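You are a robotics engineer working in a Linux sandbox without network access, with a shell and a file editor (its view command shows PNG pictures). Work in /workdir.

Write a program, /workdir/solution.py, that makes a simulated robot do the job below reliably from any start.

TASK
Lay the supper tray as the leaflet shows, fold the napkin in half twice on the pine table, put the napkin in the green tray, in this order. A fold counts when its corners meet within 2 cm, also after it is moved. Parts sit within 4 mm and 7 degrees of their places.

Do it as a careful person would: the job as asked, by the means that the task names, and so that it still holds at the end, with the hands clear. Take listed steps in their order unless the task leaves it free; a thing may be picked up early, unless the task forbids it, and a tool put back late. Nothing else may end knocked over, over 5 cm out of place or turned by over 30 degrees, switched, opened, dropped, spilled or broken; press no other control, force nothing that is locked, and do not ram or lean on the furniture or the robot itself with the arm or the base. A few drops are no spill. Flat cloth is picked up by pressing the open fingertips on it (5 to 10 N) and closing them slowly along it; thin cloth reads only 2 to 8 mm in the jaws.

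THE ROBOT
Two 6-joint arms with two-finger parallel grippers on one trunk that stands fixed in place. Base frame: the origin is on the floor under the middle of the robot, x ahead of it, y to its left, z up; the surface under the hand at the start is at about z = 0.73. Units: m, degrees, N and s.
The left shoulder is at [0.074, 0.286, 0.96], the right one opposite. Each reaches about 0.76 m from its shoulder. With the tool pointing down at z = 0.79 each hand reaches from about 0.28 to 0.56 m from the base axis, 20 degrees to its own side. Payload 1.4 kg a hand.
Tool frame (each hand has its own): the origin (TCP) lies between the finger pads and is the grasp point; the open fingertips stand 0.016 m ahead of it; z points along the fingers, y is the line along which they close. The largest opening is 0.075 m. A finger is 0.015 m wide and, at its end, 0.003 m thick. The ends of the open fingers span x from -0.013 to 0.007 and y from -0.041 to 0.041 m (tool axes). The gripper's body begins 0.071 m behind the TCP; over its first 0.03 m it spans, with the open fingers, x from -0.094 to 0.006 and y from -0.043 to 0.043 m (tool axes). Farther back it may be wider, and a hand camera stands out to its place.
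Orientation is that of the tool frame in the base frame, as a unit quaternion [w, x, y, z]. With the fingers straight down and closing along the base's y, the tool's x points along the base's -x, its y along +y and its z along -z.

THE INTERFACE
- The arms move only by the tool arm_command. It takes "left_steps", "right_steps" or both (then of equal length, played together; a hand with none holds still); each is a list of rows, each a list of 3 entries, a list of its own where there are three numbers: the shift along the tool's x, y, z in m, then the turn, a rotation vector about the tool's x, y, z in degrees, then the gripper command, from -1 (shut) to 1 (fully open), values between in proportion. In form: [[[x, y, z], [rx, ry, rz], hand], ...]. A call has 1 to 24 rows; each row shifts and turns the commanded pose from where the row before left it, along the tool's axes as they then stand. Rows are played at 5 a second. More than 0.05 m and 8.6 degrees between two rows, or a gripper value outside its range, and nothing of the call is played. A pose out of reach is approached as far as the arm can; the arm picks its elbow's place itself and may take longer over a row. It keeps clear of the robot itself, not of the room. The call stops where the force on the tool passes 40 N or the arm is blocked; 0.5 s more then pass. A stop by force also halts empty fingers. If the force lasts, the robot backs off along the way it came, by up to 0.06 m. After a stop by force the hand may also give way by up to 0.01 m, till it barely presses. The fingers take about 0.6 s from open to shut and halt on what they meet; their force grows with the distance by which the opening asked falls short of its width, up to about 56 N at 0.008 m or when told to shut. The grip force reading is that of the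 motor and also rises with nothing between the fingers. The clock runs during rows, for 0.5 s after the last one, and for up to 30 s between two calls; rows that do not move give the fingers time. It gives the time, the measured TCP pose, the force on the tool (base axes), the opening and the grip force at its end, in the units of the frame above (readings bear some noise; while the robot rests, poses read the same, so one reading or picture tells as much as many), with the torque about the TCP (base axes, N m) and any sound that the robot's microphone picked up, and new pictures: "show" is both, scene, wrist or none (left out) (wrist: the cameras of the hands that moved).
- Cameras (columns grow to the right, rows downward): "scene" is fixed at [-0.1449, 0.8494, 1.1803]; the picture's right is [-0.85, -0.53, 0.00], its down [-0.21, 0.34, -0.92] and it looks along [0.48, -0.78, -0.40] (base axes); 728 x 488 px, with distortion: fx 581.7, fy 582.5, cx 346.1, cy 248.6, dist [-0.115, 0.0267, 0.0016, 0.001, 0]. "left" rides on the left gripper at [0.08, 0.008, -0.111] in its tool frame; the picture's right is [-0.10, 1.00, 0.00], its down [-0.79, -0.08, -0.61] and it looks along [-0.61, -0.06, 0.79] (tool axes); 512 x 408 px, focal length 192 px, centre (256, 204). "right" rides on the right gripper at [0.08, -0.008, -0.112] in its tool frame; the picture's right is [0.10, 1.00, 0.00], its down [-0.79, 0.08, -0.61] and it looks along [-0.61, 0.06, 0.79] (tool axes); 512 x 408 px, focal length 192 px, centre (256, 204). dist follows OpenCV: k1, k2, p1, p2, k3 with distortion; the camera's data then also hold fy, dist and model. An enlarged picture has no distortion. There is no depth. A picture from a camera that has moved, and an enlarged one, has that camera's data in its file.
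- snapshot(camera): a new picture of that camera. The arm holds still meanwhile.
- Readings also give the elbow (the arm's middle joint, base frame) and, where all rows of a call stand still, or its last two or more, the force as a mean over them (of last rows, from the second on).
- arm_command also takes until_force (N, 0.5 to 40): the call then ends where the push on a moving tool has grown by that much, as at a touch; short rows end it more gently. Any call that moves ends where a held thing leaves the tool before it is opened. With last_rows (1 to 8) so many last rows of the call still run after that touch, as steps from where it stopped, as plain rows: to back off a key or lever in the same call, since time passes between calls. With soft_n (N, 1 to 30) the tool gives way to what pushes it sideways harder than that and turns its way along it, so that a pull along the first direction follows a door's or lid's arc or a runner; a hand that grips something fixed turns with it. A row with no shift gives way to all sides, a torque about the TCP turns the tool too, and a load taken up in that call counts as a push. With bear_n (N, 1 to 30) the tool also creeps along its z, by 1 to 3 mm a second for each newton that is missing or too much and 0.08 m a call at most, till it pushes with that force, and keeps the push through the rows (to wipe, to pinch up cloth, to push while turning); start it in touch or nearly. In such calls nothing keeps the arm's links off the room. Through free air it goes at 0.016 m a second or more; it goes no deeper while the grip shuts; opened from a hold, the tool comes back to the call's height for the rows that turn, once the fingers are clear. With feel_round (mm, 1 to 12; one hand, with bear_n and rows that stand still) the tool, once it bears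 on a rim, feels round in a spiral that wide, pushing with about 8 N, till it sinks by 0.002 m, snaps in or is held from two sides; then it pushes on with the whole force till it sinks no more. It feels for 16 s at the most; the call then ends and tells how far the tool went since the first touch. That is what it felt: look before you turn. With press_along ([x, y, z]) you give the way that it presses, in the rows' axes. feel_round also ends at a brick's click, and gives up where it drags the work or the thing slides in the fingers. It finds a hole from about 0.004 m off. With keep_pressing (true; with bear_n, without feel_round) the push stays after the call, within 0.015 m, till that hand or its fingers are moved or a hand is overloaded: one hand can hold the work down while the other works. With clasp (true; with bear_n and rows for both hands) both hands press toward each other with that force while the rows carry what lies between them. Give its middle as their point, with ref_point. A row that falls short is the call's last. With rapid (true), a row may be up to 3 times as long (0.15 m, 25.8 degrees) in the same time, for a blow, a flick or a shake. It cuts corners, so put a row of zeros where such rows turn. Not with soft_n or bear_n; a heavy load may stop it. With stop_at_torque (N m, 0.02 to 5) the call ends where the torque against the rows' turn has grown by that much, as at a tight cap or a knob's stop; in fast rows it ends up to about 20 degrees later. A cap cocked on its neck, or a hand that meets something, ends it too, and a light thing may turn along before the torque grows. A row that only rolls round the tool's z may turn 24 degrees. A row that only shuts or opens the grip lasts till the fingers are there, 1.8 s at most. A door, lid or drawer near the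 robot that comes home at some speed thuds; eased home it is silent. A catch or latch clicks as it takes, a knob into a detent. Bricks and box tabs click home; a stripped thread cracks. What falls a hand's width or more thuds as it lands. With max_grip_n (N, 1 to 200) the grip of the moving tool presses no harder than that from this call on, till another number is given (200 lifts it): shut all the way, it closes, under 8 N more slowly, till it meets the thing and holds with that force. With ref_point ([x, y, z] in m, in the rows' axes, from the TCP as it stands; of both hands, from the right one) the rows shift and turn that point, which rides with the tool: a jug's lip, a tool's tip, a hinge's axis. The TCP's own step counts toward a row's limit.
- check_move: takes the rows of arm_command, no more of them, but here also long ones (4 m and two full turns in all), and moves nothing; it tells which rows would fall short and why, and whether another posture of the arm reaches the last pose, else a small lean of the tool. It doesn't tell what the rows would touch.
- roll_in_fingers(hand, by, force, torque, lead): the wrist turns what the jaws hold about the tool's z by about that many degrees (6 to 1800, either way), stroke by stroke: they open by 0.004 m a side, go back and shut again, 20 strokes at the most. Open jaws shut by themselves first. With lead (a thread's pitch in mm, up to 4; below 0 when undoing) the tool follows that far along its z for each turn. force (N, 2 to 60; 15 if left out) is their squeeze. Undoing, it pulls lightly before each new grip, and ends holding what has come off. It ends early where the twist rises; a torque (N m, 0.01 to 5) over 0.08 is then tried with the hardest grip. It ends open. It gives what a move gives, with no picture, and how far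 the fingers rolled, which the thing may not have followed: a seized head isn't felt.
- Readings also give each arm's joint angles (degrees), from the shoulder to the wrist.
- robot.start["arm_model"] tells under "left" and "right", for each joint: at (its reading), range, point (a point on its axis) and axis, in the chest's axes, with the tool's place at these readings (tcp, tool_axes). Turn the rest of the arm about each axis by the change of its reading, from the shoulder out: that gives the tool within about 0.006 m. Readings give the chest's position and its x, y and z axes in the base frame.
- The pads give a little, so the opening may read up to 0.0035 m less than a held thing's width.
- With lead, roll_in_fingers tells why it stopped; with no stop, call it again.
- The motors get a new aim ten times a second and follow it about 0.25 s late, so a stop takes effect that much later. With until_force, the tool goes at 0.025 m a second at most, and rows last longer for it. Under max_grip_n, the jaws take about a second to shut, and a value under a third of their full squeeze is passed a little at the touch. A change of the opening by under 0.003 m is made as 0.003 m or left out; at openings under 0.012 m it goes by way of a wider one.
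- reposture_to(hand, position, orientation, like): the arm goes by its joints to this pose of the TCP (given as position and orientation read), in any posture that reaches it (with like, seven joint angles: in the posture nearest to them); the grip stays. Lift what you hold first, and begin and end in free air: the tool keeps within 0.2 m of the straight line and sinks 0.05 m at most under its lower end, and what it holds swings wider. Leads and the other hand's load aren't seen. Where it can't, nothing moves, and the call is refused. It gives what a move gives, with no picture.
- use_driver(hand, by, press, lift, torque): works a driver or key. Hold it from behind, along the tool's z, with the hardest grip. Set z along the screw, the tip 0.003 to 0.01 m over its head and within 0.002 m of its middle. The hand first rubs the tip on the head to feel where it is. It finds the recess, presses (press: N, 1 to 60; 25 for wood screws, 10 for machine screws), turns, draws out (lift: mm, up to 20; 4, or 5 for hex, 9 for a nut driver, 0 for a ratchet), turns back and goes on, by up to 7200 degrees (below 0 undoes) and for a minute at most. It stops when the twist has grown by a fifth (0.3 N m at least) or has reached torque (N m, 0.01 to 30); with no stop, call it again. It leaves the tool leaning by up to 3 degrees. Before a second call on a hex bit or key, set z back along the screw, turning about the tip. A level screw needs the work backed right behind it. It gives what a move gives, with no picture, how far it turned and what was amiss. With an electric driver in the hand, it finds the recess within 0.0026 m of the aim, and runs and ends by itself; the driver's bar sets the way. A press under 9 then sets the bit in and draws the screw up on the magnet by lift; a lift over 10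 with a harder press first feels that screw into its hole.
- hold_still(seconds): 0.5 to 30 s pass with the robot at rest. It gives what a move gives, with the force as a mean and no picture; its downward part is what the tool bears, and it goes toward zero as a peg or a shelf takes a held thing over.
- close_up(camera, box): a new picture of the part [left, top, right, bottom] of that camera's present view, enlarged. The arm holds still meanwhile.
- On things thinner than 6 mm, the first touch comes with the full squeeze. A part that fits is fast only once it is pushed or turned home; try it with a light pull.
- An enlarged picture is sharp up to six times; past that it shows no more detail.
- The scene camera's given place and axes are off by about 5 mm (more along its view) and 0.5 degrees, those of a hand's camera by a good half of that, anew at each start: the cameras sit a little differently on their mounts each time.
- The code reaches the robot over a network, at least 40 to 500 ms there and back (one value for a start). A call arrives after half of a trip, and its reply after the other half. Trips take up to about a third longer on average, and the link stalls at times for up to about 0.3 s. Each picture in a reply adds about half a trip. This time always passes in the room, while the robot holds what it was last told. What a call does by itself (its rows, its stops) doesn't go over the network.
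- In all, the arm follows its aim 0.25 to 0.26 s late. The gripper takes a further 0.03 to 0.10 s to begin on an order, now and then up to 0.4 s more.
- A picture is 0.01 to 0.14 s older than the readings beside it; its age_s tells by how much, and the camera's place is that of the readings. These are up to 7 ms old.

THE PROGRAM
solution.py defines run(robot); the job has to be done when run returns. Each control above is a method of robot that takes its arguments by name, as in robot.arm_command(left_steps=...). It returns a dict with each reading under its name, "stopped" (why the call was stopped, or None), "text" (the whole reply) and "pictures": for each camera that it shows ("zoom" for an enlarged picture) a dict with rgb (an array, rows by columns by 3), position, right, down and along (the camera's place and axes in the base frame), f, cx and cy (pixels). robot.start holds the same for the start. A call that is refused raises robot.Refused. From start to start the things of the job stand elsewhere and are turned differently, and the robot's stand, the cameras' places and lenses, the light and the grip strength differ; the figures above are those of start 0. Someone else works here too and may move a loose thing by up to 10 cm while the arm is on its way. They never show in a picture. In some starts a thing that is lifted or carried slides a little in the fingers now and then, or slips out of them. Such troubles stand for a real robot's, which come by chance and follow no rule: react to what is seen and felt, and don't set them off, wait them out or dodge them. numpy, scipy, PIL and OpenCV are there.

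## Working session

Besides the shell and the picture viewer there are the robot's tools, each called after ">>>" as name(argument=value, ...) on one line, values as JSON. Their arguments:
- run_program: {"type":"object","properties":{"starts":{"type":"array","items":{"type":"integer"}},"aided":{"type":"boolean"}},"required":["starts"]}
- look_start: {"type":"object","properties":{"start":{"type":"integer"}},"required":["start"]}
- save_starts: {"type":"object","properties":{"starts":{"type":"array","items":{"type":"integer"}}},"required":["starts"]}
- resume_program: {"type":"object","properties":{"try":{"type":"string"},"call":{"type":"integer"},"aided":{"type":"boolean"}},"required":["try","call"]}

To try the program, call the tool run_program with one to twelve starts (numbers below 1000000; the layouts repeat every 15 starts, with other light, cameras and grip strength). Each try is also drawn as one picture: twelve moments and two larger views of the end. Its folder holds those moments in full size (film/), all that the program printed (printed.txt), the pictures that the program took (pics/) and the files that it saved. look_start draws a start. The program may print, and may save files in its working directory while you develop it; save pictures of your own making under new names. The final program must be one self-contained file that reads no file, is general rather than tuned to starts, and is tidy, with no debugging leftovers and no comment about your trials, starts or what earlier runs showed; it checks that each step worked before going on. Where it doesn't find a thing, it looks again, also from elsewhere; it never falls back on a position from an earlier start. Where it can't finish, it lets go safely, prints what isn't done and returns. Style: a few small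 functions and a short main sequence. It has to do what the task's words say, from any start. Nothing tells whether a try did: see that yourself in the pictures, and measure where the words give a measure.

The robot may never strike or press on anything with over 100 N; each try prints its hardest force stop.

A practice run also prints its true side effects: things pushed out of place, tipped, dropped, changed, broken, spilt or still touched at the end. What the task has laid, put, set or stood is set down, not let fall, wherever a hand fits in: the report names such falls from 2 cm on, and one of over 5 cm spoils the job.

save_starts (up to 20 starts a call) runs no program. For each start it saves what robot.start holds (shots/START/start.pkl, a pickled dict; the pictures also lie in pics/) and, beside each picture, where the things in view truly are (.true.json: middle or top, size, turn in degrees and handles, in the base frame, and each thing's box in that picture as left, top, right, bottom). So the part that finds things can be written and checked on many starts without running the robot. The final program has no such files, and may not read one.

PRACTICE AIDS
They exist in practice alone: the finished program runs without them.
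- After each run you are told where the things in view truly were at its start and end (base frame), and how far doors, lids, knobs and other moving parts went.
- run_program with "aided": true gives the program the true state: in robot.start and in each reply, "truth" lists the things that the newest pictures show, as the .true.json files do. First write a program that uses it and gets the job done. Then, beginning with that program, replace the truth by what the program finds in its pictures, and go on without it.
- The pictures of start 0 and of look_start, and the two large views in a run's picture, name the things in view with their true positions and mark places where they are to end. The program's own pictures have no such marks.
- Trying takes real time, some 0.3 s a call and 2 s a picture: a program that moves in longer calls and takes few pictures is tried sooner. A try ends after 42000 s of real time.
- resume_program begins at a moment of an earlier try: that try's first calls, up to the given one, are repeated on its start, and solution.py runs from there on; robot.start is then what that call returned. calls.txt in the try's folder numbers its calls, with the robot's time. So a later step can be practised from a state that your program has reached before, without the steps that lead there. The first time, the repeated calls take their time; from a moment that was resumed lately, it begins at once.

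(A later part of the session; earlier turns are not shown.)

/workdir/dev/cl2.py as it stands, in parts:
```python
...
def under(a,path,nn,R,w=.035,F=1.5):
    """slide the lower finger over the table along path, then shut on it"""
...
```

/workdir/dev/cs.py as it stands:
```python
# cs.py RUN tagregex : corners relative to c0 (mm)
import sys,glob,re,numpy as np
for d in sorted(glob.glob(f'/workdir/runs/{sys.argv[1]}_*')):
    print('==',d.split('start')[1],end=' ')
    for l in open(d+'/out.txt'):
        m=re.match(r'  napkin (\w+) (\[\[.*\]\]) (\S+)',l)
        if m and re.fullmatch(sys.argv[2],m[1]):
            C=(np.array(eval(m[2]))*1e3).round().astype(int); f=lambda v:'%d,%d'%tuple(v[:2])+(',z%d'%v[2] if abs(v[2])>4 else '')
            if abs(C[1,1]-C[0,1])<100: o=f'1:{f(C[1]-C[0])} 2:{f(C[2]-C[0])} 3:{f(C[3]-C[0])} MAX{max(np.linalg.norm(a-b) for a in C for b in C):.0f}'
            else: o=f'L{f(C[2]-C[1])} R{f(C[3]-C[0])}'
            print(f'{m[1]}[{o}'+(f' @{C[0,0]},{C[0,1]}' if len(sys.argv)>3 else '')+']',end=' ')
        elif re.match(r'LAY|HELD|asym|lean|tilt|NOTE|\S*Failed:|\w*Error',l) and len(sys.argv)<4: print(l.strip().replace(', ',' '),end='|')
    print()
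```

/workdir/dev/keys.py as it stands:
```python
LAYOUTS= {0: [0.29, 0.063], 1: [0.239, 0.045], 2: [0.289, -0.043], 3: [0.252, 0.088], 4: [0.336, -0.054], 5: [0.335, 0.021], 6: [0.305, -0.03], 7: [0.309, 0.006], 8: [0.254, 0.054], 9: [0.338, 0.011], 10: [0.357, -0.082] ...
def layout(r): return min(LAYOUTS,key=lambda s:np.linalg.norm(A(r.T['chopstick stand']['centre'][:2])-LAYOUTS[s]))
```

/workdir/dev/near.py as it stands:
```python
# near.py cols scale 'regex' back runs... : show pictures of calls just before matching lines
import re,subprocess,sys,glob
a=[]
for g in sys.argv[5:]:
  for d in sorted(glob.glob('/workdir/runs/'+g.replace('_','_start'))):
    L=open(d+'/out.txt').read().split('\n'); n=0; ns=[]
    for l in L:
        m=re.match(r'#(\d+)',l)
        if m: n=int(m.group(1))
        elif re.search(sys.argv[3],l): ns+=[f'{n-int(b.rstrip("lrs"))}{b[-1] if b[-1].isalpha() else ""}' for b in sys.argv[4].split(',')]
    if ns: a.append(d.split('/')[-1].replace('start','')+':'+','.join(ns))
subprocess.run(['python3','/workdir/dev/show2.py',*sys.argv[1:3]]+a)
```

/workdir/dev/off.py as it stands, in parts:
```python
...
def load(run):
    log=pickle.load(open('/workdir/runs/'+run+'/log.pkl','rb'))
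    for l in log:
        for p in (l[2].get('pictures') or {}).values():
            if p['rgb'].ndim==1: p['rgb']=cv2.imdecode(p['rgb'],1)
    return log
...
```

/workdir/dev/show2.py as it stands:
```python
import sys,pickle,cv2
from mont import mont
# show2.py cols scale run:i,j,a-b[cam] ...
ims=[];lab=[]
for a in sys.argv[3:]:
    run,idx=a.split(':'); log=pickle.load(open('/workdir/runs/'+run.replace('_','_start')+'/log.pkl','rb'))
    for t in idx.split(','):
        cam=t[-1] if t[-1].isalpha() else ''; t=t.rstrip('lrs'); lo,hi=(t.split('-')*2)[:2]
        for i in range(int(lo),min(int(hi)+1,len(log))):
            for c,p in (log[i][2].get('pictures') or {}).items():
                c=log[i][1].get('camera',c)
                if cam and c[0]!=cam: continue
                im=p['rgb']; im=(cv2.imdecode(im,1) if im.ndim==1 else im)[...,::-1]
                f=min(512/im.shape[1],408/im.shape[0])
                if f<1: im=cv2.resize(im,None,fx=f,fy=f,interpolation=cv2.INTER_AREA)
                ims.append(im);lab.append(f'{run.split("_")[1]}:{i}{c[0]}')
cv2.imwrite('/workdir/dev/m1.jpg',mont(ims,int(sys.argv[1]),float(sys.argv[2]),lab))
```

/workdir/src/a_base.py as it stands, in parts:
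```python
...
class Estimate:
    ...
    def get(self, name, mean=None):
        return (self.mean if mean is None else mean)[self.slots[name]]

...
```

>>> run_program(starts=[30,31,33,35,37,38,39,40,41,42,43,44], aided=true)

```text
start 30: the program ran to its end; ended at 286 s after 206 calls; force stops 0; side effects: su napkin is still touched; picture: runs/027_start30/film.png
truly, at the start (base frame, m): rice bowl middle [0.555, -0.229, 0.757], turned 175.0 degrees; relish dish middle [0.62, -0.396, 0.743], turned 120.0 degrees; tea cup middle [0.498, -0.352, 0.759], turned 41.0 degrees; long chopstick middle [0.271, 0.068, 0.747], turned 75.0 degrees; long chopstick middle [0.308, 0.058, 0.747], turned 75.0 degrees; napkin middle [0.53, 0.02, 0.73], its own corners [[0.693, -0.151, 0.731], [0.698, 0.172, 0.731], [0.376, 0.184, 0.731], [0.37, -0.138, 0.731]], 100% lying open; pine table top [0.598, -0.01, 0.73], turned 90.0 degrees; basket top [0.486, 0.309, 0.735], turned -77.0 degrees; chopstick stand middle [0.29, 0.063, 0.736], turned -105.0 degrees; supper tray middle [0.333, -0.285, 0.742], turned -90.0 degrees; green tray middle [0.486, 0.309, 0.745], turned -77.0 degrees
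truly, at the end (base frame, m): rice bowl middle [0.356, -0.207, 0.762], turned 175.0 degrees; relish dish middle [0.364, -0.304, 0.748], turned -165.0 degrees; tea cup middle [0.361, -0.379, 0.764], turned 41.0 degrees; long chopstick middle [0.271, 0.068, 0.747], turned 75.0 degrees; long chopstick middle [0.308, 0.058, 0.747], turned 75.0 degrees; napkin middle [0.521, -0.212, 0.734], its own corners [[0.6, -0.294, 0.732], [0.581, -0.306, 0.731], [0.583, -0.288, 0.734], [0.589, -0.291, 0.731]], 28% lying open; pine table top [0.598, -0.01, 0.73], turned 90.0 degrees; basket top [0.486, 0.309, 0.735], turned -77.0 degrees; supper tray middle [0.333, -0.285, 0.742], turned -90.0 degrees; chopstick stand middle [0.29, 0.063, 0.736], turned -105.0 degrees; supper tray leaflet middle [0.827, -0.09, 0.863], turned -89.0 degrees

start 31: the program ran to its end; ended at 225 s after 164 calls; force stops 0; side effects: none; picture: runs/027_start31/film.png
truly, at the start (base frame, m): rice bowl middle [0.477, -0.196, 0.757], turned 130.0 degrees; relish dish middle [0.606, -0.365, 0.743], turned -120.0 degrees; tea cup middle [0.466, -0.363, 0.759], turned 29.0 degrees; long chopstick middle [0.221, 0.05, 0.747], turned 74.0 degrees; long chopstick middle [0.257, 0.04, 0.747], turned 74.0 degrees; napkin middle [0.42, 0.042, 0.734], its own corners [[0.575, -0.134, 0.731], [0.593, 0.187, 0.731], [0.283, 0.211, 0.759], [0.253, -0.107, 0.731]], 100% lying open; pine table top [0.548, -0.01, 0.73], turned 90.0 degrees; basket top [0.294, 0.297, 0.735], turned -102.0 degrees; supper tray middle [0.283, -0.285, 0.742], turned -90.0 degrees; chopstick stand middle [0.239, 0.045, 0.736], turned -106.0 degrees; green tray middle [0.294, 0.297, 0.745], turned -102.0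 degrees
truly, at the end (base frame, m): rice bowl middle [0.306, -0.207, 0.762], turned 130.0 degrees; relish dish middle [0.313, -0.301, 0.748], turned -165.0 degrees; tea cup middle [0.312, -0.38, 0.764], turned 29.0 degrees; long chopstick middle [0.221, 0.05, 0.747], turned 74.0 degrees; long chopstick middle [0.257, 0.04, 0.747], turned 74.0 degrees; napkin middle [0.474, -0.246, 0.735], its own corners [[0.554, -0.316, 0.732], [0.509, -0.332, 0.743], [0.579, -0.298, 0.731], [0.541, -0.338, 0.732]], 29% lying open; basket top [0.294, 0.297, 0.735], turned -102.0 degrees; green tray middle [0.294, 0.297, 0.745], turned -102.0 degrees; supper tray middle [0.283, -0.285, 0.742], turned -90.0 degrees; chopstick stand middle [0.239, 0.045, 0.736], turned -106.0 degrees

start 33: the program ran to its end; ended at 170 s after 191 calls; force stops 0; side effects: none; picture: runs/027_start33/film.png
truly, at the start (base frame, m): rice bowl middle [0.502, -0.192, 0.757], turned 67.0 degrees; relish dish middle [0.44, -0.312, 0.743], turned 60.0 degrees; tea cup middle [0.56, -0.415, 0.759], turned -74.0 degrees; long chopstick middle [0.233, 0.084, 0.747], turned 101.0 degrees; long chopstick middle [0.271, 0.092, 0.747], turned 101.0 degrees; napkin middle [0.417, 0.042, 0.732], its own corners [[0.544, -0.157, 0.731], [0.61, 0.159, 0.731], [0.3, 0.223, 0.751], [0.233, -0.076, 0.731]], 100% lying open; pine table top [0.548, -0.01, 0.73], turned 90.0 degrees; basket top [0.363, 0.327, 0.735], turned -92.0 degrees; chopstick stand middle [0.252, 0.088, 0.736], turned -79.0 degrees; supper tray middle [0.283, -0.285, 0.742], turned -90.0 degrees; green tray middle [0.363, 0.327, 0.745], turned -92.0 degrees
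truly, at the end (base frame, m): rice bowl middle [0.304, -0.207, 0.762], turned 63.0 degrees; relish dish middle [0.44, -0.312, 0.743], turned 60.0 degrees; tea cup middle [0.56, -0.415, 0.759], turned -74.0 degrees; long chopstick middle [0.233, 0.084, 0.747], turned 101.0 degrees; long chopstick middle [0.271, 0.092, 0.747], turned 101.0 degrees; napkin middle [0.417, 0.042, 0.732], its own corners [[0.544, -0.157, 0.731], [0.61, 0.159, 0.731], [0.3, 0.223, 0.751], [0.233, -0.076, 0.731]], 100% lying open; pine table top [0.548, -0.01, 0.73], turned 90.0 degrees; basket top [0.363, 0.327, 0.735], turned -92.0 degrees; supper tray middle [0.283, -0.285, 0.742], turned -90.0 degrees; green tray middle [0.363, 0.327, 0.745], turned -92.0 degrees; chopstick stand middle [0.252, 0.088, 0.736], turned -79.0 degrees

start 35: the program ran to its end; ended at 299 s after 277 calls; force stops 0; side effects: su napkin is still touched; picture: runs/027_start35/film.png
truly, at the start (base frame, m): rice bowl middle [0.551, -0.182, 0.757], turned -3.0 degrees; relish dish middle [0.693, -0.255, 0.743], turned -23.0 degrees; tea cup middle [0.689, -0.398, 0.759], turned 164.0 degrees; long chopstick middle [0.317, 0.026, 0.747], turned 75.0 degrees; long chopstick middle [0.354, 0.016, 0.747], turned 75.0 degrees; napkin middle [0.565, 0.021, 0.73], its own corners [[0.734, -0.143, 0.731], [0.727, 0.179, 0.731], [0.404, 0.177, 0.731], [0.412, -0.144, 0.731]], 100% lying open; pine table top [0.648, -0.01, 0.73], turned 90.0 degrees; basket top [0.406, 0.296, 0.735], turned -75.0 degrees; chopstick stand middle [0.335, 0.021, 0.736], turned -105.0 degrees; supper tray middle [0.383, -0.285, 0.742], turned -90.0 degrees; green tray middle [0.406, 0.296, 0.745], turned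 -75.0 degrees
truly, at the end (base frame, m): rice bowl middle [0.44, -0.21, 0.768], turned 88.0 degrees; relish dish middle [0.412, -0.301, 0.748], turned -1.0 degrees; tea cup middle [0.414, -0.379, 0.764], turned 164.0 degrees; long chopstick middle [0.317, 0.026, 0.747], turned 75.0 degrees; long chopstick middle [0.354, 0.016, 0.747], turned 75.0 degrees; napkin middle [0.58, -0.223, 0.734], its own corners [[0.66, -0.298, 0.731], [0.651, -0.312, 0.731], [0.651, -0.303, 0.733], [0.655, -0.288, 0.731]], 28% lying open; pine table top [0.648, -0.01, 0.73], turned 90.0 degrees; basket top [0.406, 0.296, 0.735], turned -75.0 degrees; supper tray middle [0.383, -0.285, 0.742], turned -90.0 degrees; chopstick stand middle [0.335, 0.021, 0.736], turned -105.0 degrees; supper tray leaflet middle [0.897, -0.178, 0.863], turned -81.0 degrees; lunch box leaflet middle [0.627, -0.225, 0.498], turned -90.0 degrees

start 37: the program ran to its end; ended at 215 s after 165 calls; force stops 0; side effects: none; picture: runs/027_start37/film.png
truly, at the start (base frame, m): rice bowl middle [0.62, -0.2, 0.757], turned -170.0 degrees; relish dish middle [0.544, -0.357, 0.743], turned 109.0 degrees; tea cup middle [0.695, -0.385, 0.759], turned 22.0 degrees; long chopstick middle [0.29, 0.008, 0.747], turned 87.0 degrees; long chopstick middle [0.328, 0.005, 0.747], turned 87.0 degrees; napkin middle [0.507, 0.036, 0.731], its own corners [[0.673, -0.132, 0.731], [0.672, 0.191, 0.731], [0.351, 0.195, 0.735], [0.35, -0.124, 0.731]], 100% lying open; pine table top [0.648, -0.01, 0.73], turned 90.0 degrees; basket top [0.482, 0.301, 0.735], turned -89.0 degrees; chopstick stand middle [0.309, 0.006, 0.736], turned -93.0 degrees; supper tray middle [0.383, -0.285,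 0.742], turned -90.0 degrees; green tray middle [0.482, 0.301, 0.745], turned -89.0 degrees
truly, at the end (base frame, m): rice bowl middle [0.406, -0.207, 0.762], turned -169.0 degrees; relish dish middle [0.413, -0.301, 0.748], turned 46.0 degrees; tea cup middle [0.413, -0.377, 0.764], turned 6.0 degrees; long chopstick middle [0.29, 0.008, 0.747], turned 87.0 degrees; long chopstick middle [0.328, 0.005, 0.747], turned 87.0 degrees; napkin middle [0.554, -0.211, 0.736], its own corners [[0.633, -0.298, 0.731], [0.538, -0.151, 0.747], [0.644, -0.291, 0.732], [0.633, -0.283, 0.731]], 28% lying open; pine table top [0.648, -0.01, 0.73], turned 90.0 degrees; basket top [0.482, 0.301, 0.735], turned -89.0 degrees; supper tray middle [0.383, -0.285, 0.742], turned -90.0 degrees; chopstick stand middle [0.309, 0.006, 0.736], turned -93.0 degrees; supper tray leaflet middle [0.9, -0.092, 0.863], turned -88.0 degrees; green tray middle [0.482, 0.301, 0.745], turned -89.0 degrees

start 38: the program ran to its end; ended at 193 s after 147 calls; force stops 0; side effects: su napkin is still touched; picture: runs/027_start38/film.png
truly, at the start (base frame, m): rice bowl middle [0.533, -0.195, 0.757], turned -135.0 degrees; relish dish middle [0.445, -0.322, 0.743], turned 145.0 degrees; tea cup middle [0.55, -0.338, 0.759], turned -26.0 degrees; long chopstick middle [0.235, 0.055, 0.747], turned 88.0 degrees; long chopstick middle [0.273, 0.053, 0.747], turned 88.0 degrees; napkin middle [0.487, 0.024, 0.731], its own corners [[0.653, -0.145, 0.731], [0.654, 0.178, 0.731], [0.331, 0.186, 0.731], [0.33, -0.137, 0.731]], 100% lying open; pine table top [0.548, -0.01, 0.73], turned 90.0 degrees; basket top [0.354, 0.319, 0.735], turned -100.0 degrees; chopstick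 stand middle [0.254, 0.054, 0.736], turned -92.0 degrees; supper tray middle [0.283, -0.285, 0.742], turned -90.0 degrees; green tray middle [0.354, 0.319, 0.745], turned -100.0 degrees
truly, at the end (base frame, m): rice bowl middle [0.306, -0.206, 0.762], turned -131.0 degrees; relish dish middle [0.313, -0.304, 0.748], turned 146.0 degrees; tea cup middle [0.312, -0.379, 0.764], turned -25.0 degrees; long chopstick middle [0.235, 0.055, 0.747], turned 88.0 degrees; long chopstick middle [0.273, 0.053, 0.747], turned 88.0 degrees; napkin middle [0.465, -0.231, 0.734], its own corners [[0.548, -0.327, 0.731], [0.447, -0.171, 0.737], [0.531, -0.315, 0.732], [0.544, -0.302, 0.731]], 27% lying open; pine table top [0.548, -0.01, 0.73], turned 90.0 degrees; basket top [0.354, 0.319, 0.735], turned -100.0 degrees; supper tray middle [0.283, -0.285, 0.742], turned -90.0 degrees; supper tray leaflet middle [0.761, -0.09, 0.863], turned -81.0 degrees; chopstick stand middle [0.254, 0.054, 0.736], turned -92.0 degrees

start 39: the program ran to its end; ended at 199 s after 163 calls; force stops 0; side effects: su napkin is still touched; picture: runs/027_start39/film.png
truly, at the start (base frame, m): rice bowl middle [0.616, -0.17, 0.757], turned 131.0 degrees; relish dish middle [0.693, -0.307, 0.743], turned 80.0 degrees; tea cup middle [0.561, -0.358, 0.759], turned -165.0 degrees; long chopstick middle [0.319, 0.01, 0.747], turned 93.0 degrees; long chopstick middle [0.357, 0.012, 0.747], turned 93.0 degrees; napkin middle [0.54, 0.046, 0.732], its own corners [[0.688, -0.137, 0.731], [0.719, 0.184, 0.731], [0.404, 0.191, 0.768], [0.368, -0.093, 0.734]], 100% lying open; pine table top [0.648, -0.01, 0.73], turned 90.0 degrees; basket top [0.452, 0.296, 0.735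], turned -90.0 degrees; supper tray middle [0.383, -0.285, 0.742], turned -90.0 degrees; chopstick stand middle [0.338, 0.011, 0.736], turned -87.0 degrees; green tray middle [0.452, 0.296, 0.745], turned -90.0 degrees
truly, at the end (base frame, m): rice bowl middle [0.405, -0.208, 0.762], turned 132.0 degrees; tea cup middle [0.412, -0.379, 0.764], turned -164.0 degrees; long chopstick middle [0.319, 0.01, 0.747], turned 93.0 degrees; long chopstick middle [0.357, 0.012, 0.747], turned 93.0 degrees; napkin middle [0.553, -0.131, 0.733], its own corners [[0.629, -0.296, 0.732], [0.623, 0.026, 0.735], [0.628, 0.03, 0.732], [0.628, -0.289, 0.731]], 51% lying open; pine table top [0.648, -0.01, 0.73], turned 90.0 degrees; basket top [0.452, 0.296, 0.735], turned -90.0 degrees; green tray middle [0.452, 0.296, 0.745], turned -90.0 degrees; chopstick stand middle [0.338, 0.011, 0.736], turned -87.0 degrees; supper tray middle [0.383, -0.285, 0.742], turned -90.0 degrees; supper tray leaflet middle [0.89, -0.057, 0.863], turned -94.0 degrees

start 40: the program ran to its end; ended at 164 s after 142 calls; force stops 0; side effects: none; picture: runs/027_start40/film.png
truly, at the start (base frame, m): rice bowl middle [0.601, -0.277, 0.757], turned 127.0 degrees; relish dish middle [0.547, -0.458, 0.743], turned 118.0 degrees; tea cup middle [0.65, -0.457, 0.759], turned 7.0 degrees; long chopstick middle [0.338, -0.084, 0.747], turned 94.0 degrees; long chopstick middle [0.376, -0.081, 0.747], turned 94.0 degrees; napkin middle [0.521, -0.045, 0.735], its own corners [[0.669, -0.227, 0.731], [0.698, 0.095, 0.731], [0.385, 0.123, 0.751], [0.356, -0.188, 0.741]], 100% lying open; pine table top [0.648, -0.11, 0.73], turned 90.0 degrees; basket top [0.413, 0.197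, 0.735], turned -92.0 degrees; chopstick stand middle [0.357, -0.082, 0.736], turned -86.0 degrees; supper tray middle [0.383, -0.385, 0.742], turned -90.0 degrees; green tray middle [0.413, 0.197, 0.745], turned -92.0 degrees
truly, at the end (base frame, m): rice bowl middle [0.406, -0.307, 0.762], turned 129.0 degrees; relish dish middle [0.412, -0.401, 0.748], turned 103.0 degrees; tea cup middle [0.414, -0.48, 0.764], turned 7.0 degrees; long chopstick middle [0.338, -0.084, 0.747], turned 94.0 degrees; long chopstick middle [0.376, -0.081, 0.747], turned 94.0 degrees; napkin middle [0.558, -0.075, 0.731], its own corners [[0.73, -0.236, 0.731], [0.707, 0.086, 0.731], [0.405, 0.084, 0.731], [0.407, -0.239, 0.731]], 100% lying open; pine table top [0.648, -0.11, 0.73], turned 90.0 degrees; basket top [0.413, 0.197, 0.735], turned -92.0 degrees; green tray middle [0.413, 0.197, 0.745], turned -92.0 degrees; chopstick stand middle [0.357, -0.082, 0.736], turned -86.0 degrees; supper tray middle [0.383, -0.385, 0.742], turned -90.0 degrees; supper tray leaflet middle [0.84, -0.162, 0.863], turned -91.0 degrees

start 41: the program ran to its end; ended at 174 s after 191 calls; force stops 0; side effects: none; picture: runs/027_start41/film.png
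truly, at the start (base frame, m): rice bowl middle [0.57, -0.18, 0.757], turned -69.0 degrees; relish dish middle [0.514, -0.416, 0.743], turned 4.0 degrees; tea cup middle [0.516, -0.33, 0.759], turned -162.0 degrees; long chopstick middle [0.223, 0.01, 0.747], turned 101.0 degrees; long chopstick middle [0.26, 0.017, 0.747], turned 101.0 degrees; napkin middle [0.452, 0.048, 0.73], its own corners [[0.608, -0.129, 0.731], [0.627, 0.193, 0.731], [0.305, 0.218, 0.731], [0.286, -0.104, 0.731]], 100% lying open; pine table top [0.548, -0.01, 0.73], turned 90.0 degrees; basket top [0.296, 0.334, 0.735], turned -92.0 degrees; chopstick stand middle [0.242, 0.013, 0.736], turned -79.0 degrees; supper tray middle [0.283, -0.285, 0.742], turned -90.0 degrees; green tray middle [0.296, 0.334, 0.745], turned -92.0 degrees
truly, at the end (base frame, m): rice bowl middle [0.305, -0.206, 0.762], turned -96.0 degrees; tea cup middle [0.516, -0.33, 0.759], turned -162.0 degrees; long chopstick middle [0.223, 0.01, 0.747], turned 101.0 degrees; long chopstick middle [0.26, 0.017, 0.747], turned 101.0 degrees; napkin middle [0.452, 0.048, 0.73], its own corners [[0.608, -0.129, 0.731], [0.627, 0.193, 0.731], [0.305, 0.218, 0.731], [0.286, -0.104, 0.731]], 100% lying open; pine table top [0.548, -0.01, 0.73], turned 90.0 degrees; basket top [0.296, 0.334, 0.735], turned -92.0 degrees; supper tray middle [0.284, -0.285, 0.742], turned -90.0 degrees; green tray middle [0.296, 0.334, 0.745], turned -92.0 degrees; chopstick stand middle [0.242, 0.013, 0.736], turned -79.0 degrees

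start 42: the program ran to its end; ended at 338 s after 206 calls; force stops 0; side effects: none; picture: runs/027_start42/film.png
truly, at the start (base frame, m): rice bowl middle [0.494, -0.279, 0.757], turned 98.0 degrees; relish dish middle [0.625, -0.34, 0.743], turned -23.0 degrees; tea cup middle [0.429, -0.463, 0.759], turned -127.0 degrees; long chopstick middle [0.204, -0.093, 0.747], turned 101.0 degrees; long chopstick middle [0.241, -0.086, 0.747], turned 101.0 degrees; napkin middle [0.46, -0.045, 0.733], its own corners [[0.608, -0.227, 0.731], [0.638, 0.094, 0.731], [0.33, 0.125, 0.761], [0.288, -0.188, 0.731]], 100% lying open; pine table top [0.548, -0.11, 0.73], turned 90.0 degrees; basket top [0.413, 0.203, 0.735], turned -70.0 degrees; chopstick stand middle [0.222, -0.09, 0.736], turned -79.0 degrees; supper tray middle [0.283, -0.385, 0.742], turned -90.0 degrees; green tray middle [0.413, 0.203, 0.745], turned -70.0 degrees
truly, at the end (base frame, m): rice bowl middle [0.305, -0.307, 0.762], turned 99.0 degrees; relish dish middle [0.313, -0.404, 0.748], turned -24.0 degrees; tea cup middle [0.312, -0.479, 0.764], turned -127.0 degrees; long chopstick middle [0.204, -0.093, 0.747], turned 101.0 degrees; long chopstick middle [0.241, -0.086, 0.747], turned 101.0 degrees; napkin middle [0.414, 0.209, 0.739], its own corners [[0.513, 0.171, 0.737], [0.515, 0.143, 0.737], [0.518, 0.181, 0.736], [0.502, 0.173, 0.736]], 30% lying open; pine table top [0.548, -0.11, 0.73], turned 90.0 degrees; basket top [0.413, 0.203, 0.735], turned -70.0 degrees; green tray middle [0.413, 0.203, 0.745], turned -70.0 degrees; supper tray middle [0.283, -0.385, 0.742], turned -90.0 degrees; chopstick stand middle [0.222, -0.09, 0.736], turned -79.0 degrees

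start 43: the program ran to its end; ended at 233 s after 154 calls; force stops 0; side effects: su napkin is still touched; picture: runs/027_start43/film.png
truly, at the start (base frame, m): rice bowl middle [0.527, -0.175, 0.757], turned 95.0 degrees; relish dish middle [0.569, -0.304, 0.743], turned 71.0 degrees; tea cup middle [0.519, -0.417, 0.759], turned -30.0 degrees; long chopstick middle [0.225, 0.083, 0.747], turned 114.0 degrees; long chopstick middle [0.26, 0.098, 0.747], turned 114.0 degrees; napkin middle [0.453, 0.034, 0.731], its own corners [[0.646, -0.102, 0.731], [0.589, 0.216, 0.731], [0.271, 0.164, 0.731], [0.328, -0.147, 0.741]], 100% lying open; pine table top [0.548, -0.01, 0.73], turned 90.0 degrees; basket top [0.353, 0.321, 0.735], turned -91.0 degrees; chopstick stand middle [0.242, 0.091, 0.736], turned -66.0 degrees; supper tray middle [0.283, -0.285, 0.742], turned -90.0 degrees; green tray middle [0.353, 0.321, 0.745], turned -91.0 degrees
truly, at the end (base frame, m): rice bowl middle [0.306, -0.207, 0.762], turned 97.0 degrees; relish dish middle [0.315, -0.304, 0.748], turned 86.0 degrees; tea cup middle [0.314, -0.377, 0.764], turned -30.0 degrees; long chopstick middle [0.225, 0.083, 0.747], turned 114.0 degrees; long chopstick middle [0.26, 0.098, 0.747], turned 114.0 degrees; napkin middle [0.459, -0.228, 0.736], its own corners [[0.541, -0.316, 0.731], [0.503, -0.214, 0.732], [0.535, -0.306, 0.733], [0.538, -0.307, 0.731]], 27% lying open; pine table top [0.548, -0.01, 0.73], turned 90.0 degrees; basket top [0.353, 0.321, 0.735], turned -91.0 degrees; supper tray middle [0.283, -0.285, 0.742], turned -90.0 degrees; supper tray leaflet middle [0.79, -0.188, 0.863], turned -101.0 degrees; chopstick stand middle [0.242, 0.091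, 0.736], turned -66.0 degrees

start 44: the program ran to its end; ended at 300 s after 191 calls; force stops 0; side effects: none; picture: runs/027_start44/film.png
truly, at the start (base frame, m): rice bowl middle [0.632, -0.486, 0.757], turned 58.0 degrees; relish dish middle [0.623, -0.267, 0.743], turned 57.0 degrees; tea cup middle [0.487, -0.494, 0.759], turned -146.0 degrees; long chopstick middle [0.266, -0.039, 0.747], turned 115.0 degrees; long chopstick middle [0.301, -0.023, 0.747], turned 115.0 degrees; napkin middle [0.518, -0.054, 0.731], its own corners [[0.684, -0.222, 0.731], [0.684, 0.1, 0.731], [0.365, 0.099, 0.753], [0.362, -0.216, 0.731]], 100% lying open; pine table top [0.598, -0.11, 0.73], turned 90.0 degrees; basket top [0.373, 0.207, 0.735], turned -82.0 degrees; chopstick stand middle [0.284, -0.031, 0.736], turned -65.0 degrees; supper tray middle [0.333, -0.385, 0.742], turned -90.0 degrees; green tray middle [0.373, 0.207, 0.745], turned -82.0 degrees
truly, at the end (base frame, m): rice bowl middle [0.354, -0.306, 0.762], turned 57.0 degrees; relish dish middle [0.363, -0.402, 0.748], turned 14.0 degrees; tea cup middle [0.362, -0.478, 0.764], turned -132.0 degrees; long chopstick middle [0.266, -0.039, 0.747], turned 115.0 degrees; long chopstick middle [0.301, -0.023, 0.747], turned 115.0 degrees; napkin middle [0.374, 0.219, 0.739], its own corners [[0.462, 0.148, 0.737], [0.455, 0.15, 0.738], [0.455, 0.157, 0.738], [0.456, 0.147, 0.736]], 26% lying open; pine table top [0.598, -0.11, 0.73], turned 90.0 degrees; basket top [0.373, 0.207, 0.735], turned -82.0 degrees; supper tray middle [0.333, -0.385, 0.742], turned -90.0 degrees; green tray middle [0.373, 0.207, 0.745], turned -82.0 degrees; chopstick stand middle [0.284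, -0.031, 0.736], turned -65.0 degrees
```

```bash
cd /workdir/dev; python3 cs.py 027 'FOLD1|scooped|swept|FOLD2|TRAY'
```

```text
== 30 LAY B 0.035 35 0.047|NOTE drag [-0.  3.] 2 [7. 7.]|tilt [5 10]|HELD [1.8 1.8] [7.2 4.5]|NOTE sides [289 285]|FOLD1[L-2,8 R-3,9] tilt 20|HELD [2.4] [6.7]|scooped[L2,-1 R-10,0] swept[1:-20,-14 2:-19,4 3:-11,2 MAX24] FOLD2[1:-20,-14 2:-18,4 3:-11,2 MAX24] NOTE edge 156|<run_path>.Failed: a pose is out of reach|
== 31 LAY B 0.04 45 0.04|NOTE drag [111. -41.] 4 [63. 15.]|NOTE miss [-38.   4.] 10|tilt [5 5]|HELD [1.4 1.7] [7.9 10.0]|NOTE sides [260 281]|FOLD1[L65,-22 R-15,-20] tilt 20|HELD [2.4] [3.3]|scooped[L68,-6 R-13,-22] swept[1:-45,-11,z17 2:24,16 3:-12,-21 MAX76] FOLD2[1:-45,-14,z12 2:24,16 3:-12,-21 MAX76] NOTE edge 145|HELD 1.0|TRAY[1:-45,-16,z11 2:25,18 3:-13,-22 MAX79] 
== 33 LAY B 0.055 -35 0.044|<run_path>.Failed: the rice bowl is not in its place|
== 35 LAY B 0.045 -30 0.047|NOTE drag [20.  4.] -1 [6. 2.]|NOTE miss [-15.  -2.] 2|tilt [25 50]|HELD [1.9 1.7] [5.5 6.3]|NOTE sides [287 286]|FOLD1[L-4,8 R-3,10] tilt 30|HELD [2.5] [5.4]|scooped[L-11,3 R-4,9] swept[1:-10,-14 2:-10,-5 3:-5,10 MAX25] FOLD2[1:-10,-14 2:-10,-5 3:-5,10 MAX25] NOTE edge 147|<run_path>.Failed: a pose is out of reach|
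== 37 LAY C 0.044 0.015 58|NOTE drag [11. -8.] 0 [14.  1.]|NOTE miss [-8.  3.] 1|tilt [5 5]|HELD [1.9 1.9] [7.8 5.2]|NOTE sides [259 286]|FOLD1[L-7,17 R2,17] HELD 1.9|scooped[L10,10 R0,14] FOLD2[L106,-140,z-15 R0,15] NOTE edge 161|<run_path>.Failed: a pose is out of reach|
== 38 LAY C 0.044 0.0 58|NOTE drag [0. 2.] 0 [2. 0.]|tilt [5 5]|HELD [1.9 1.8] [7.6 8.5]|NOTE sides [284 284]|FOLD1[L-40,24 R-4,26] HELD 1.9|scooped[L-33,20 R-5,24] FOLD2[L89,-140,z-8 R-5,24] NOTE edge 106|HELD 0.0|<run_path>.Failed: empty|
== 39 LAY C 0.032 0.01 50|NOTE drag [  8. -23.] 7 [51.  4.]|NOTE miss [-1.  9.] -2|tilt [15 10]|HELD [1.9 1.9] [4.8 5.8]|NOTE sides [286 284]|FOLD1[L-3,7 R-31,19,z-9] HELD 2.2|scooped[L5,4 R-1,7] <run_path>.Failed: a pose is out of reach|
== 40 LAY C 0.044 0.025 58|NOTE drag [ 53. -37.] 4 [75.  5.]|NOTE miss [-19.   7.] 4|<run_path>.Failed: no tilt|
== 41 LAY B 0.035 -20 0.044|<run_path>.Failed: the rice bowl is not in its place|
== 42 LAY B 0.035 -35 0.05|NOTE drag [ 73. -50.] 6 [61. 15.]|NOTE miss [-16.  10.] 1|tilt [5 5]|HELD [1.7 1.7] [6.6 6.1]|NOTE sides [286 284]|FOLD1[L-2,7 R-4,10] tilt 20|HELD [2.7] [10.2]|scooped[L-3,5 R-6,5] swept[1:-9,-29 2:-13,-18 3:-8,6 MAX35] FOLD2[1:-8,-29 2:-11,-17 3:-8,6 MAX35] NOTE edge 144|HELD 7.8|TRAY[1:2,-28 2:5,10 3:-11,2 MAX38] 
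== 43 LAY C 0.06 0.01 62|NOTE drag [29.  0.] -9 [33.  2.]|NOTE miss [-27.  -2.] 9|tilt [5 5]|HELD [1.9 1.9] [8.1 7.0]|NOTE sides [288 283]|FOLD1[L-3,10 R-3,11] HELD 2.1|scooped[L7,7 R-4,8] FOLD2[L38,-90 R-3,9] NOTE edge 147|HELD 0.0|<run_path>.Failed: empty|
== 44 LAY B 0.045 0 0.04|NOTE drag [  8. -17.] 0 [20.  1.]|NOTE miss [-6.  9.] 0|tilt [5 5]|HELD [1.8 1.8] [6.1 10.2]|NOTE sides [287 283]|FOLD1[L2,7 R-2,8] tilt 20|HELD [2.7] [3.5]|scooped[L-3,3 R-2,6] swept[1:-5,-8 2:-7,-1 3:-3,6 MAX14] FOLD2[1:-5,-8 2:-7,-1 3:-3,6 MAX14] NOTE edge 150|HELD 3.6|TRAY[1:-7,2 2:-7,9 3:-6,-1 MAX11] 
```

```bash
cd /workdir/dev
python3 near.py 5 0.6 'napkin (scooped|down|swept|FOLD2|TRAY) ' 0 027_42 027_44 027_30 027_35; for s in 31 35 43 40; do echo == $s; grep -E '^(touch|dragged)|napkin (first|dragged)' ../runs/027_start$s/out.txt | head -4 | cut -c1-170; done
```

```text
== 31
  napkin first [[0.575, -0.134, 0.731], [0.593, 0.187, 0.731], [0.283, 0.211, 0.759], [0.253, -0.107, 0.731]] 0.769 1.0 d [323, 312, 322, 321, 453, 449]
touch [-1.7 -1.   2.6][ 0.   0.5 -0.2]
dragged [-3.5 -0.2  2.9][ 0.2  0.4 -0.1]
  napkin dragged [[0.695, -0.135, 0.731], [0.617, 0.178, 0.731], [0.346, 0.149, 0.731], [0.375, -0.17, 0.731]] 0.757 0.94 d [322, 273, 323, 320, 450, 424]
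== 35
  napkin first [[0.734, -0.143, 0.731], [0.727, 0.179, 0.731], [0.404, 0.177, 0.731], [0.412, -0.144, 0.731]] 0.733 1.0 d [322, 323, 322, 321, 460, 451]
touch [ 2.7 -0.1  3. ][-0.2 -0.2 -0.3]
dragged [1.  1.4 2. ][ 0.3 -0.   0.4]
  napkin dragged [[0.743, -0.135, 0.731], [0.728, 0.186, 0.731], [0.405, 0.174, 0.731], [0.428, -0.147, 0.731]] 0.736 1.0 d [315, 323, 321, 322, 458, 448]
== 43
  napkin first [[0.646, -0.102, 0.731], [0.589, 0.216, 0.731], [0.271, 0.164, 0.731], [0.328, -0.147, 0.741]] 0.745 1.0 d [321, 322, 323, 316, 460, 447]
touch [1.5 1.1 2.3][-0.4 -0.3 -0.1]
dragged [-3.9  3.   1.5][0.1 0.8 0.3]
  napkin dragged [[0.648, -0.105, 0.731], [0.592, 0.213, 0.731], [0.276, 0.16, 0.731], [0.337, -0.147, 0.738]] 0.745 1.0 d [314, 320, 323, 313, 457, 441]
== 40
  napkin first [[0.669, -0.227, 0.731], [0.698, 0.095, 0.731], [0.385, 0.123, 0.751], [0.356, -0.188, 0.741]] 0.768 1.0 d [316, 315, 323, 313, 451, 444]
touch [-0.1  0.5  3. ][-0.1  0.   0.1]
dragged [-2.8  4.2  1.7][0.2 0.3 0.2]
  napkin dragged [[0.73, -0.236, 0.731], [0.707, 0.086, 0.731], [0.405, 0.084, 0.731], [0.407, -0.239, 0.731]] 0.747 1.0 d [323, 302, 323, 323, 456, 442]
```

View /workdir/dev/m1.jpg

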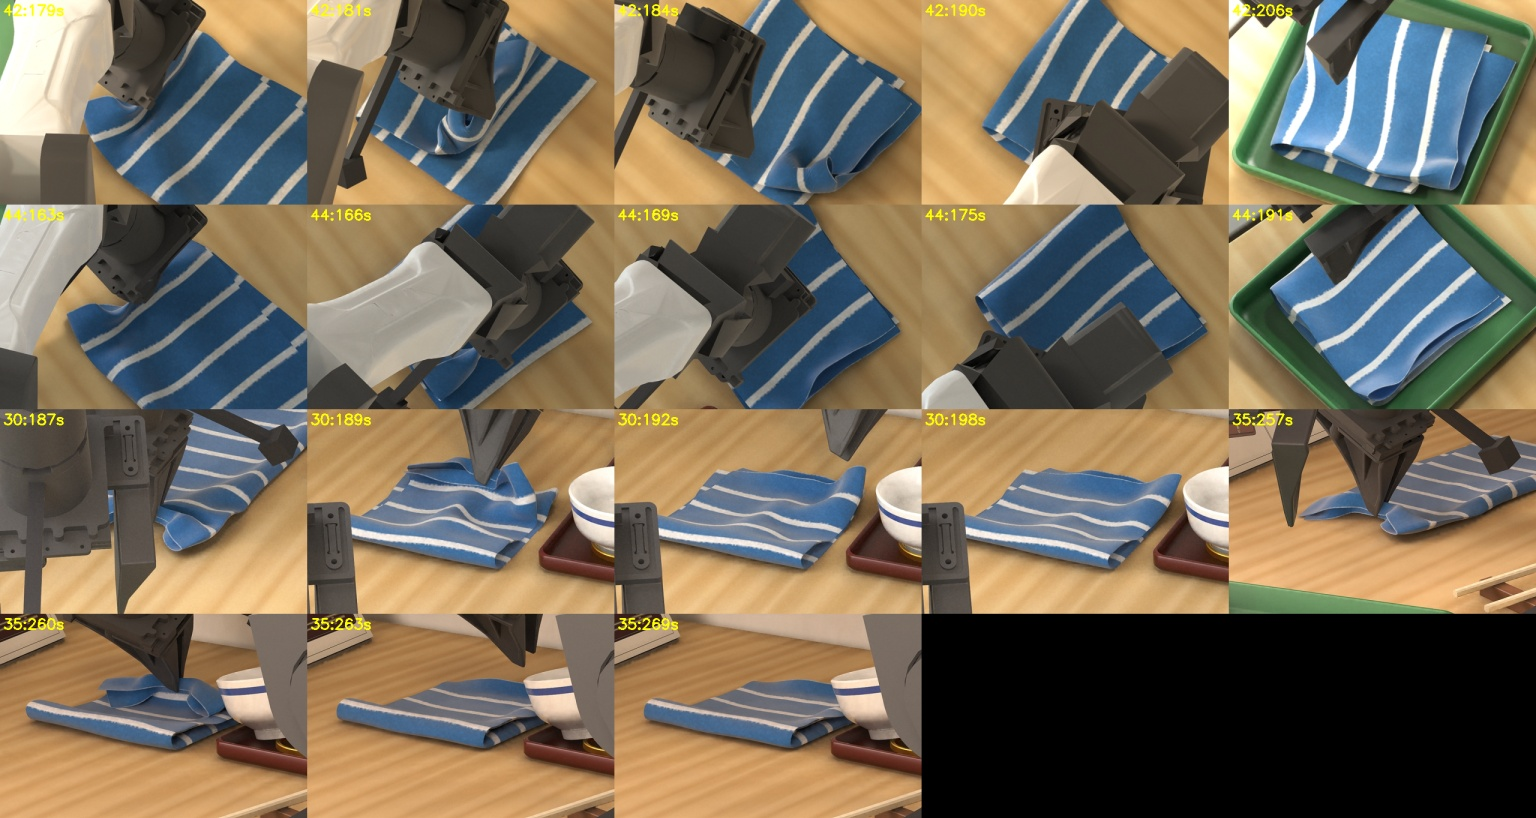

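```bash
cd /workdir/dev
for s in 33 41; do echo == $s; grep -E 'off rice|ERR rice|Trying|fit r rice' ../runs/027_start$s/out.txt | sed -n 3,16p | cut -c1-170; done; grep -E 'off ' ../runs/027_start*/out.txt | awk '{$1="";print}' | grep -vE '[0-9]{2,}\.' | cut -c1-60 | sort | tr '\n' ';'; python3 - <<'E'
import pickle
log=pickle.load(open('../runs/027_start35/log.pkl','rb')); last=None
for i,e in enumerate(log):
    for t in e[2].get('truth') or []:
        if t['name']=='rice bowl' and i>200 and t['centre']!=last: last=t['centre']; print(i,last)
E
grep -nE 'tilt \[|napkin pinched' -B2 ../runs/027_start35/out.txt | cut -c1-60; python3 near.py 4 .7 'NOTE miss|tilt \[' 0,3,4 027_31 >/dev/null; grep -A3 'NOTE miss' ../runs/027_start{31,40,42}/out.txt | grep close_up | cut -c1-50;  grep -E '^touch|napkin pinched' ../runs/027_start3[78]/out.txt | cut -c1-190
```

```text
== 33
   fit r rice bowl 43 43 43 0.16 arm [ 0.1  0.1 -0.4] [0.  0.1 0. ] at [ 0.502  -0.1929  0.7298] [ 0.2  0.1 -0. ]
   fit r rice bowl 42 42 42 0.1 arm [-0.   0.  -0.1] [-0.  0.  0.] at [ 0.5024 -0.1935  0.7299] [ 0.2  0.1 -0. ]
   ERR rice bowl est-true [ 0.5 -1.1  0.1] true-place [196.5  15.   -5.2] tilt 0.2 0 yaw -0.2 67.0
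   fit r rice bowl 37 36 35 0.18 arm [ 0.2 -0.4 -0. ] [ 0. -0.  0.] at [ 0.3016 -0.206   0.7597] [ 0.5  2.3 -0. ]
   ERR rice bowl est-true [-0.2 -1.  -1.1] true-place [-2.5  3.  25.8] tilt 2.3 1 yaw -0.1 70.0
   fit r rice bowl 37 35 35 0.18 arm [ 0.1 -0.  -0. ] [-0. -0.  0.] at [ 0.3059 -0.2086  0.7517] [0.  0.1 0.1]
   ERR rice bowl est-true [ 0.1 -0.3 -1. ] true-place [ 0.5 -0.  17.8] tilt 0.1 2 yaw -0.0 70.0
   ERR rice bowl est-true [ 1.1 -0.3 16. ] true-place [-0.5 -0.   0.8] tilt 0.1 2 yaw -0.0 70.0
   fit r rice bowl 42 38 30 0.28 arm [-0.  -0.1  0. ] [ 0. -0. -0.] at [ 0.3054 -0.2079  0.7331] [0.8 6.3 0.1]
   off rice bowl [ 0.   0.5 -1.9] 6.4
   fit r rice bowl 43 41 33 0.26 arm [-0.3 -0.   0. ] [ 0. -0. -0.] at [ 0.3076 -0.208   0.7308] [-2.1  2.9  0.2]
   fit r rice bowl 42 42 42 0.13 arm [ 0.2  0.  -0.1] [-0.  0.  0.] at [ 0.3059 -0.2081  0.7328] [ 1.1 -0.1  0.1]
   ERR rice bowl est-true [-0.2  0.7 -2. ] true-place [ 0.5 -1.  -0.2] tilt 1.1 0 yaw -0.0 70.0
   fit r rice bowl 35 34 34 0.1 arm [0.  0.2 0. ] [ 0. -0. -0.] at [ 0.3025 -0.211   0.7558] [-1.4  0.9 -0. ]
== 41
   fit r rice bowl 43 43 43 0.08 arm [-0.2  0.2 -1. ] [-0.   0.1  0. ] at [ 0.5724 -0.1758  0.7299] [ 0.2 -0.1  0. ]
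   fit r rice bowl 42 42 42 0.09 arm [ 0.  0. -0.] [-0.  0.  0.] at [ 0.5724 -0.1754  0.7299] [ 0.1 -0.   0. ]
   ERR rice bowl est-true [-0.4 -0.2  0.1] true-place [264.5  27.   -5.2] tilt 0.1 0 yaw 0.6 -69.0
   fit r rice bowl 36 36 35 0.16 arm [ 0.1 -0.5 -0.1] [-0.  0.  0.] at [ 0.307  -0.1975  0.7634] [ 0.9  0.7 -0.6]
   ERR rice bowl est-true [ 1.1 -1.  -2.4] true-place [-1.5  3.  30.8] tilt 1.2 0 yaw 0.1 -68.0
   fit r rice bowl 36 36 36 0.09 arm [ 0.1 -0.  -0. ] [-0. -0.  0.] at [ 0.306  -0.2006  0.7495] [-0.4  0.4 -0.9]
   ERR rice bowl est-true [ 0.9 -0.5 -2.3] true-place [-2.5 -0.  16.8] tilt 0.5 1 yaw -0.2 -68.0
   ERR rice bowl est-true [-0.1 -1.5 12.7] true-place [-1.5  1.   1.8] tilt 0.5 1 yaw -0.2 -67.0
   fit r rice bowl 42 39 30 0.26 arm [ 0.  -0.2  0. ] [ 0. -0. -0.] at [ 0.3074 -0.1989  0.7326] [-0.9  4.9 -0.7]
   off rice bowl [-0.4  1.2 -2.4] 5.0
   fit r rice bowl 42 39 31 0.24 arm [-0.2  0.1  0. ] [ 0. -0.  0.] at [ 0.3088 -0.1998  0.7319] [-2.1  3.7 -0.7]
   fit r rice bowl 41 34 29 0.28 arm [-0.2 -0.1  0.1] [ 0. -0.  0.] at [ 0.3105 -0.1989  0.7306] [-3.1  4.1 -0.8]
   ERR rice bowl est-true [ 5.3  2.9 -4.3] true-place [-0.5 -0.  -0.2] tilt 5.2 0 yaw -0.2 -67.0
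   fit r rice bowl 35 35 34 0.09 arm [ 0.1  0.1 -0. ] [-0. -0. -0.] at [ 0.3084 -0.202   0.7619] [ 0.9  3.2 -0.8]
 off relish dish [ 0. -2. -1.2] 0.2; off relish dish [ 0.1 -0.2 -0.1] 0.1; off relish dish [ 0.3 -0.6 0.3] 0.5; off relish dish [ 0.9 -0.8 -0.7] 1.1; off relish dish [ 0.9 -1.3 -0.3] 0.4; off relish dish [ 0.9 -6.3 1.9] 5.8; off relish dish [ 1.8 -0.5 -0.7] 0.3; off relish dish [ 4.7 -0.5 3.7] 9.6; off relish dish [-0.3 2. -2.1] 7.1; off relish dish [-0.4 3.2 -0.8] 1.8; off relish dish [-0.5 2.5 -0.3] 2.3; off relish dish [-0.9 4.6 -0.9] 2.1; off relish dish [-1. 3.5 -0.3] 0.4; off relish dish [-2. -6.6 1.7] 5.8; off relish dish [-5.7 -3.6 0.8] 9.5; off rice bowl [ 0. 0.5 -1.9] 6.4; off rice bowl [ 0.1 -0. -3.9] 5.6; off rice bowl [ 1.1 0.7 -3.8] 4.6; off rice bowl [ 1.7 1.2 -3.8] 6.2; off rice bowl [ 1.9 0. -2.4] 6.5; off rice bowl [ 2.1 0.7 -2.5] 6.8; off rice bowl [ 2.5 1.4 -3.4] 6.8; off rice bowl [ 2.5 1.4 -3.7] 5.8; off rice bowl [ 2.6 -0.2 -2.5] 6.1; off rice bowl [-0. -0.9 -0.9] 0.6; off rice bowl [-0.1 -0.3 -0.8] 0.2; off rice bowl [-0.1 0.3 -1.2] 0.5; off rice bowl [-0.1 2.9 -2.4] 4.7; off rice bowl [-0.3 2.1 -1.6] 5.7; off rice bowl [-0.4 -0.5 -0.9] 1.1; off rice bowl [-0.4 1.1 -1. ] 0.6; off rice bowl [-0.4 1.2 -2.4] 5.0; off rice bowl [-0.6 0.3 -0.4] 1.0; off rice bowl [-0.6 0.7 -0.4] 0.7; off rice bowl [-0.7 -0.5 -0.7] 0.3; off rice bowl [-1.2 1.3 -2. ] 4.6; off rice bowl [-1.5 -0.1 -1. ] 0.5; off rice bowl [-1.7 1.4 -0.5] 0.9; off tea cup [ 0.9 -1.2 -1.3] 0.4; off tea cup [ 2. -0.4 -3.3] 0.2; off tea cup [ 2.2 -1.5 -1. ] 0.2; off tea cup [ 4.5 -0.3 -0.3] 7.0; off tea cup [-0.9 -1.5 -0.1] 1.4; off tea cup [-1. -1.3 -1.8] 0.9; off tea cup [-1. -1.3 0.4] 0.9; off tea cup [-1.3 -0.4 -1. ] 1.1; off tea cup [-1.6 -1.8 -0.3] 1.2; off tea cup [-1.8 -0.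 -0.1] 0.5; off tea cup [-1.8 -1. -0.7] 1.2;201 [0.407, -0.206, 0.762]
246 [0.406, -0.206, 0.762]
247 [0.44, -0.208, 0.768]
248 [0.44, -0.21, 0.768]
448-#234 t=220.3   l11 [0.396 0.2   0.876] F[-2.0, 0.6, -1.0
449-  napkin  [[0.743, -0.135, 0.731], [0.728, 0.186, 0.731]
450:tilt [25, 50]
--
464-#241 t=237.1 {'show': 'wrist'}  l4 [0.57  0.165 0.748] F
465-HELD [1.9, 1.7] [5.5, 6.3]
466:  napkin pinched [[0.73, -0.135, 0.731], [0.71, 0.188, 0
../runs/027_start31/out.txt-#111 close_up {'camera
../runs/027_start40/out.txt-#139 close_up {'camera
../runs/027_start42/out.txt-#153 close_up {'camera
../runs/027_start37/out.txt:touch [1.1 0.1 2.9][ 0.2 -0.1 -0.3]
../runs/027_start37/out.txt:touch [1.2 0.5 0.6][-0.3  0.1 -0. ] [ 1.8 -0.6 -0.2][ 0.5  0.1 -0.2]
../runs/027_start37/out.txt:touch1 [-1.6 -0.3 -0.1][ 0.1  0.4 -0.1] [ 1.5 -1.6  0. ][ 0.  -0.2 -0.2]
../runs/027_start37/out.txt:  napkin pinched [[0.656, -0.138, 0.731], [0.632, 0.185, 0.731], [0.373, 0.193, 0.731], [0.37, -0.129, 0.731]] 0.75 0.89 d [286, 259, 324, 322, 435, 409]
../runs/027_start37/out.txt:touch [-1.8 -2.2  2. ][ 0.1 -0.1 -0.4]
../runs/027_start37/out.txt:touch [-0.4 -3.9  3.4][ 0.1 -0.1 -0.2]
../runs/027_start38/out.txt:touch [-2.4 -2.5 -2.4][-0.4  0.8 -0.3] [-0.5  0.6  1.5][0.2 0.1 0.1]
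../runs/027_start38/out.txt:touch1 [ 0.3 -2.4 -0.4][-0.4  0.3 -0.4] [-1.7 -1.  -0.1][ 0.1  0.3 -0.1]
../runs/027_start38/out.txt:  napkin pinched [[0.633, -0.15, 0.731], [0.643, 0.174, 0.731], [0.359, 0.19, 0.731], [0.35, -0.132, 0.731]] 0.751 0.91 d [284, 284, 324, 322, 437, 424]
../runs/027_start38/out.txt:touch [-0.1  0.1  1.7][ 0.4 -0.   0.1]
../runs/027_start38/out.txt:touch [-0.9 -1.   5. ][-0.1 -0.  -0. ]
```

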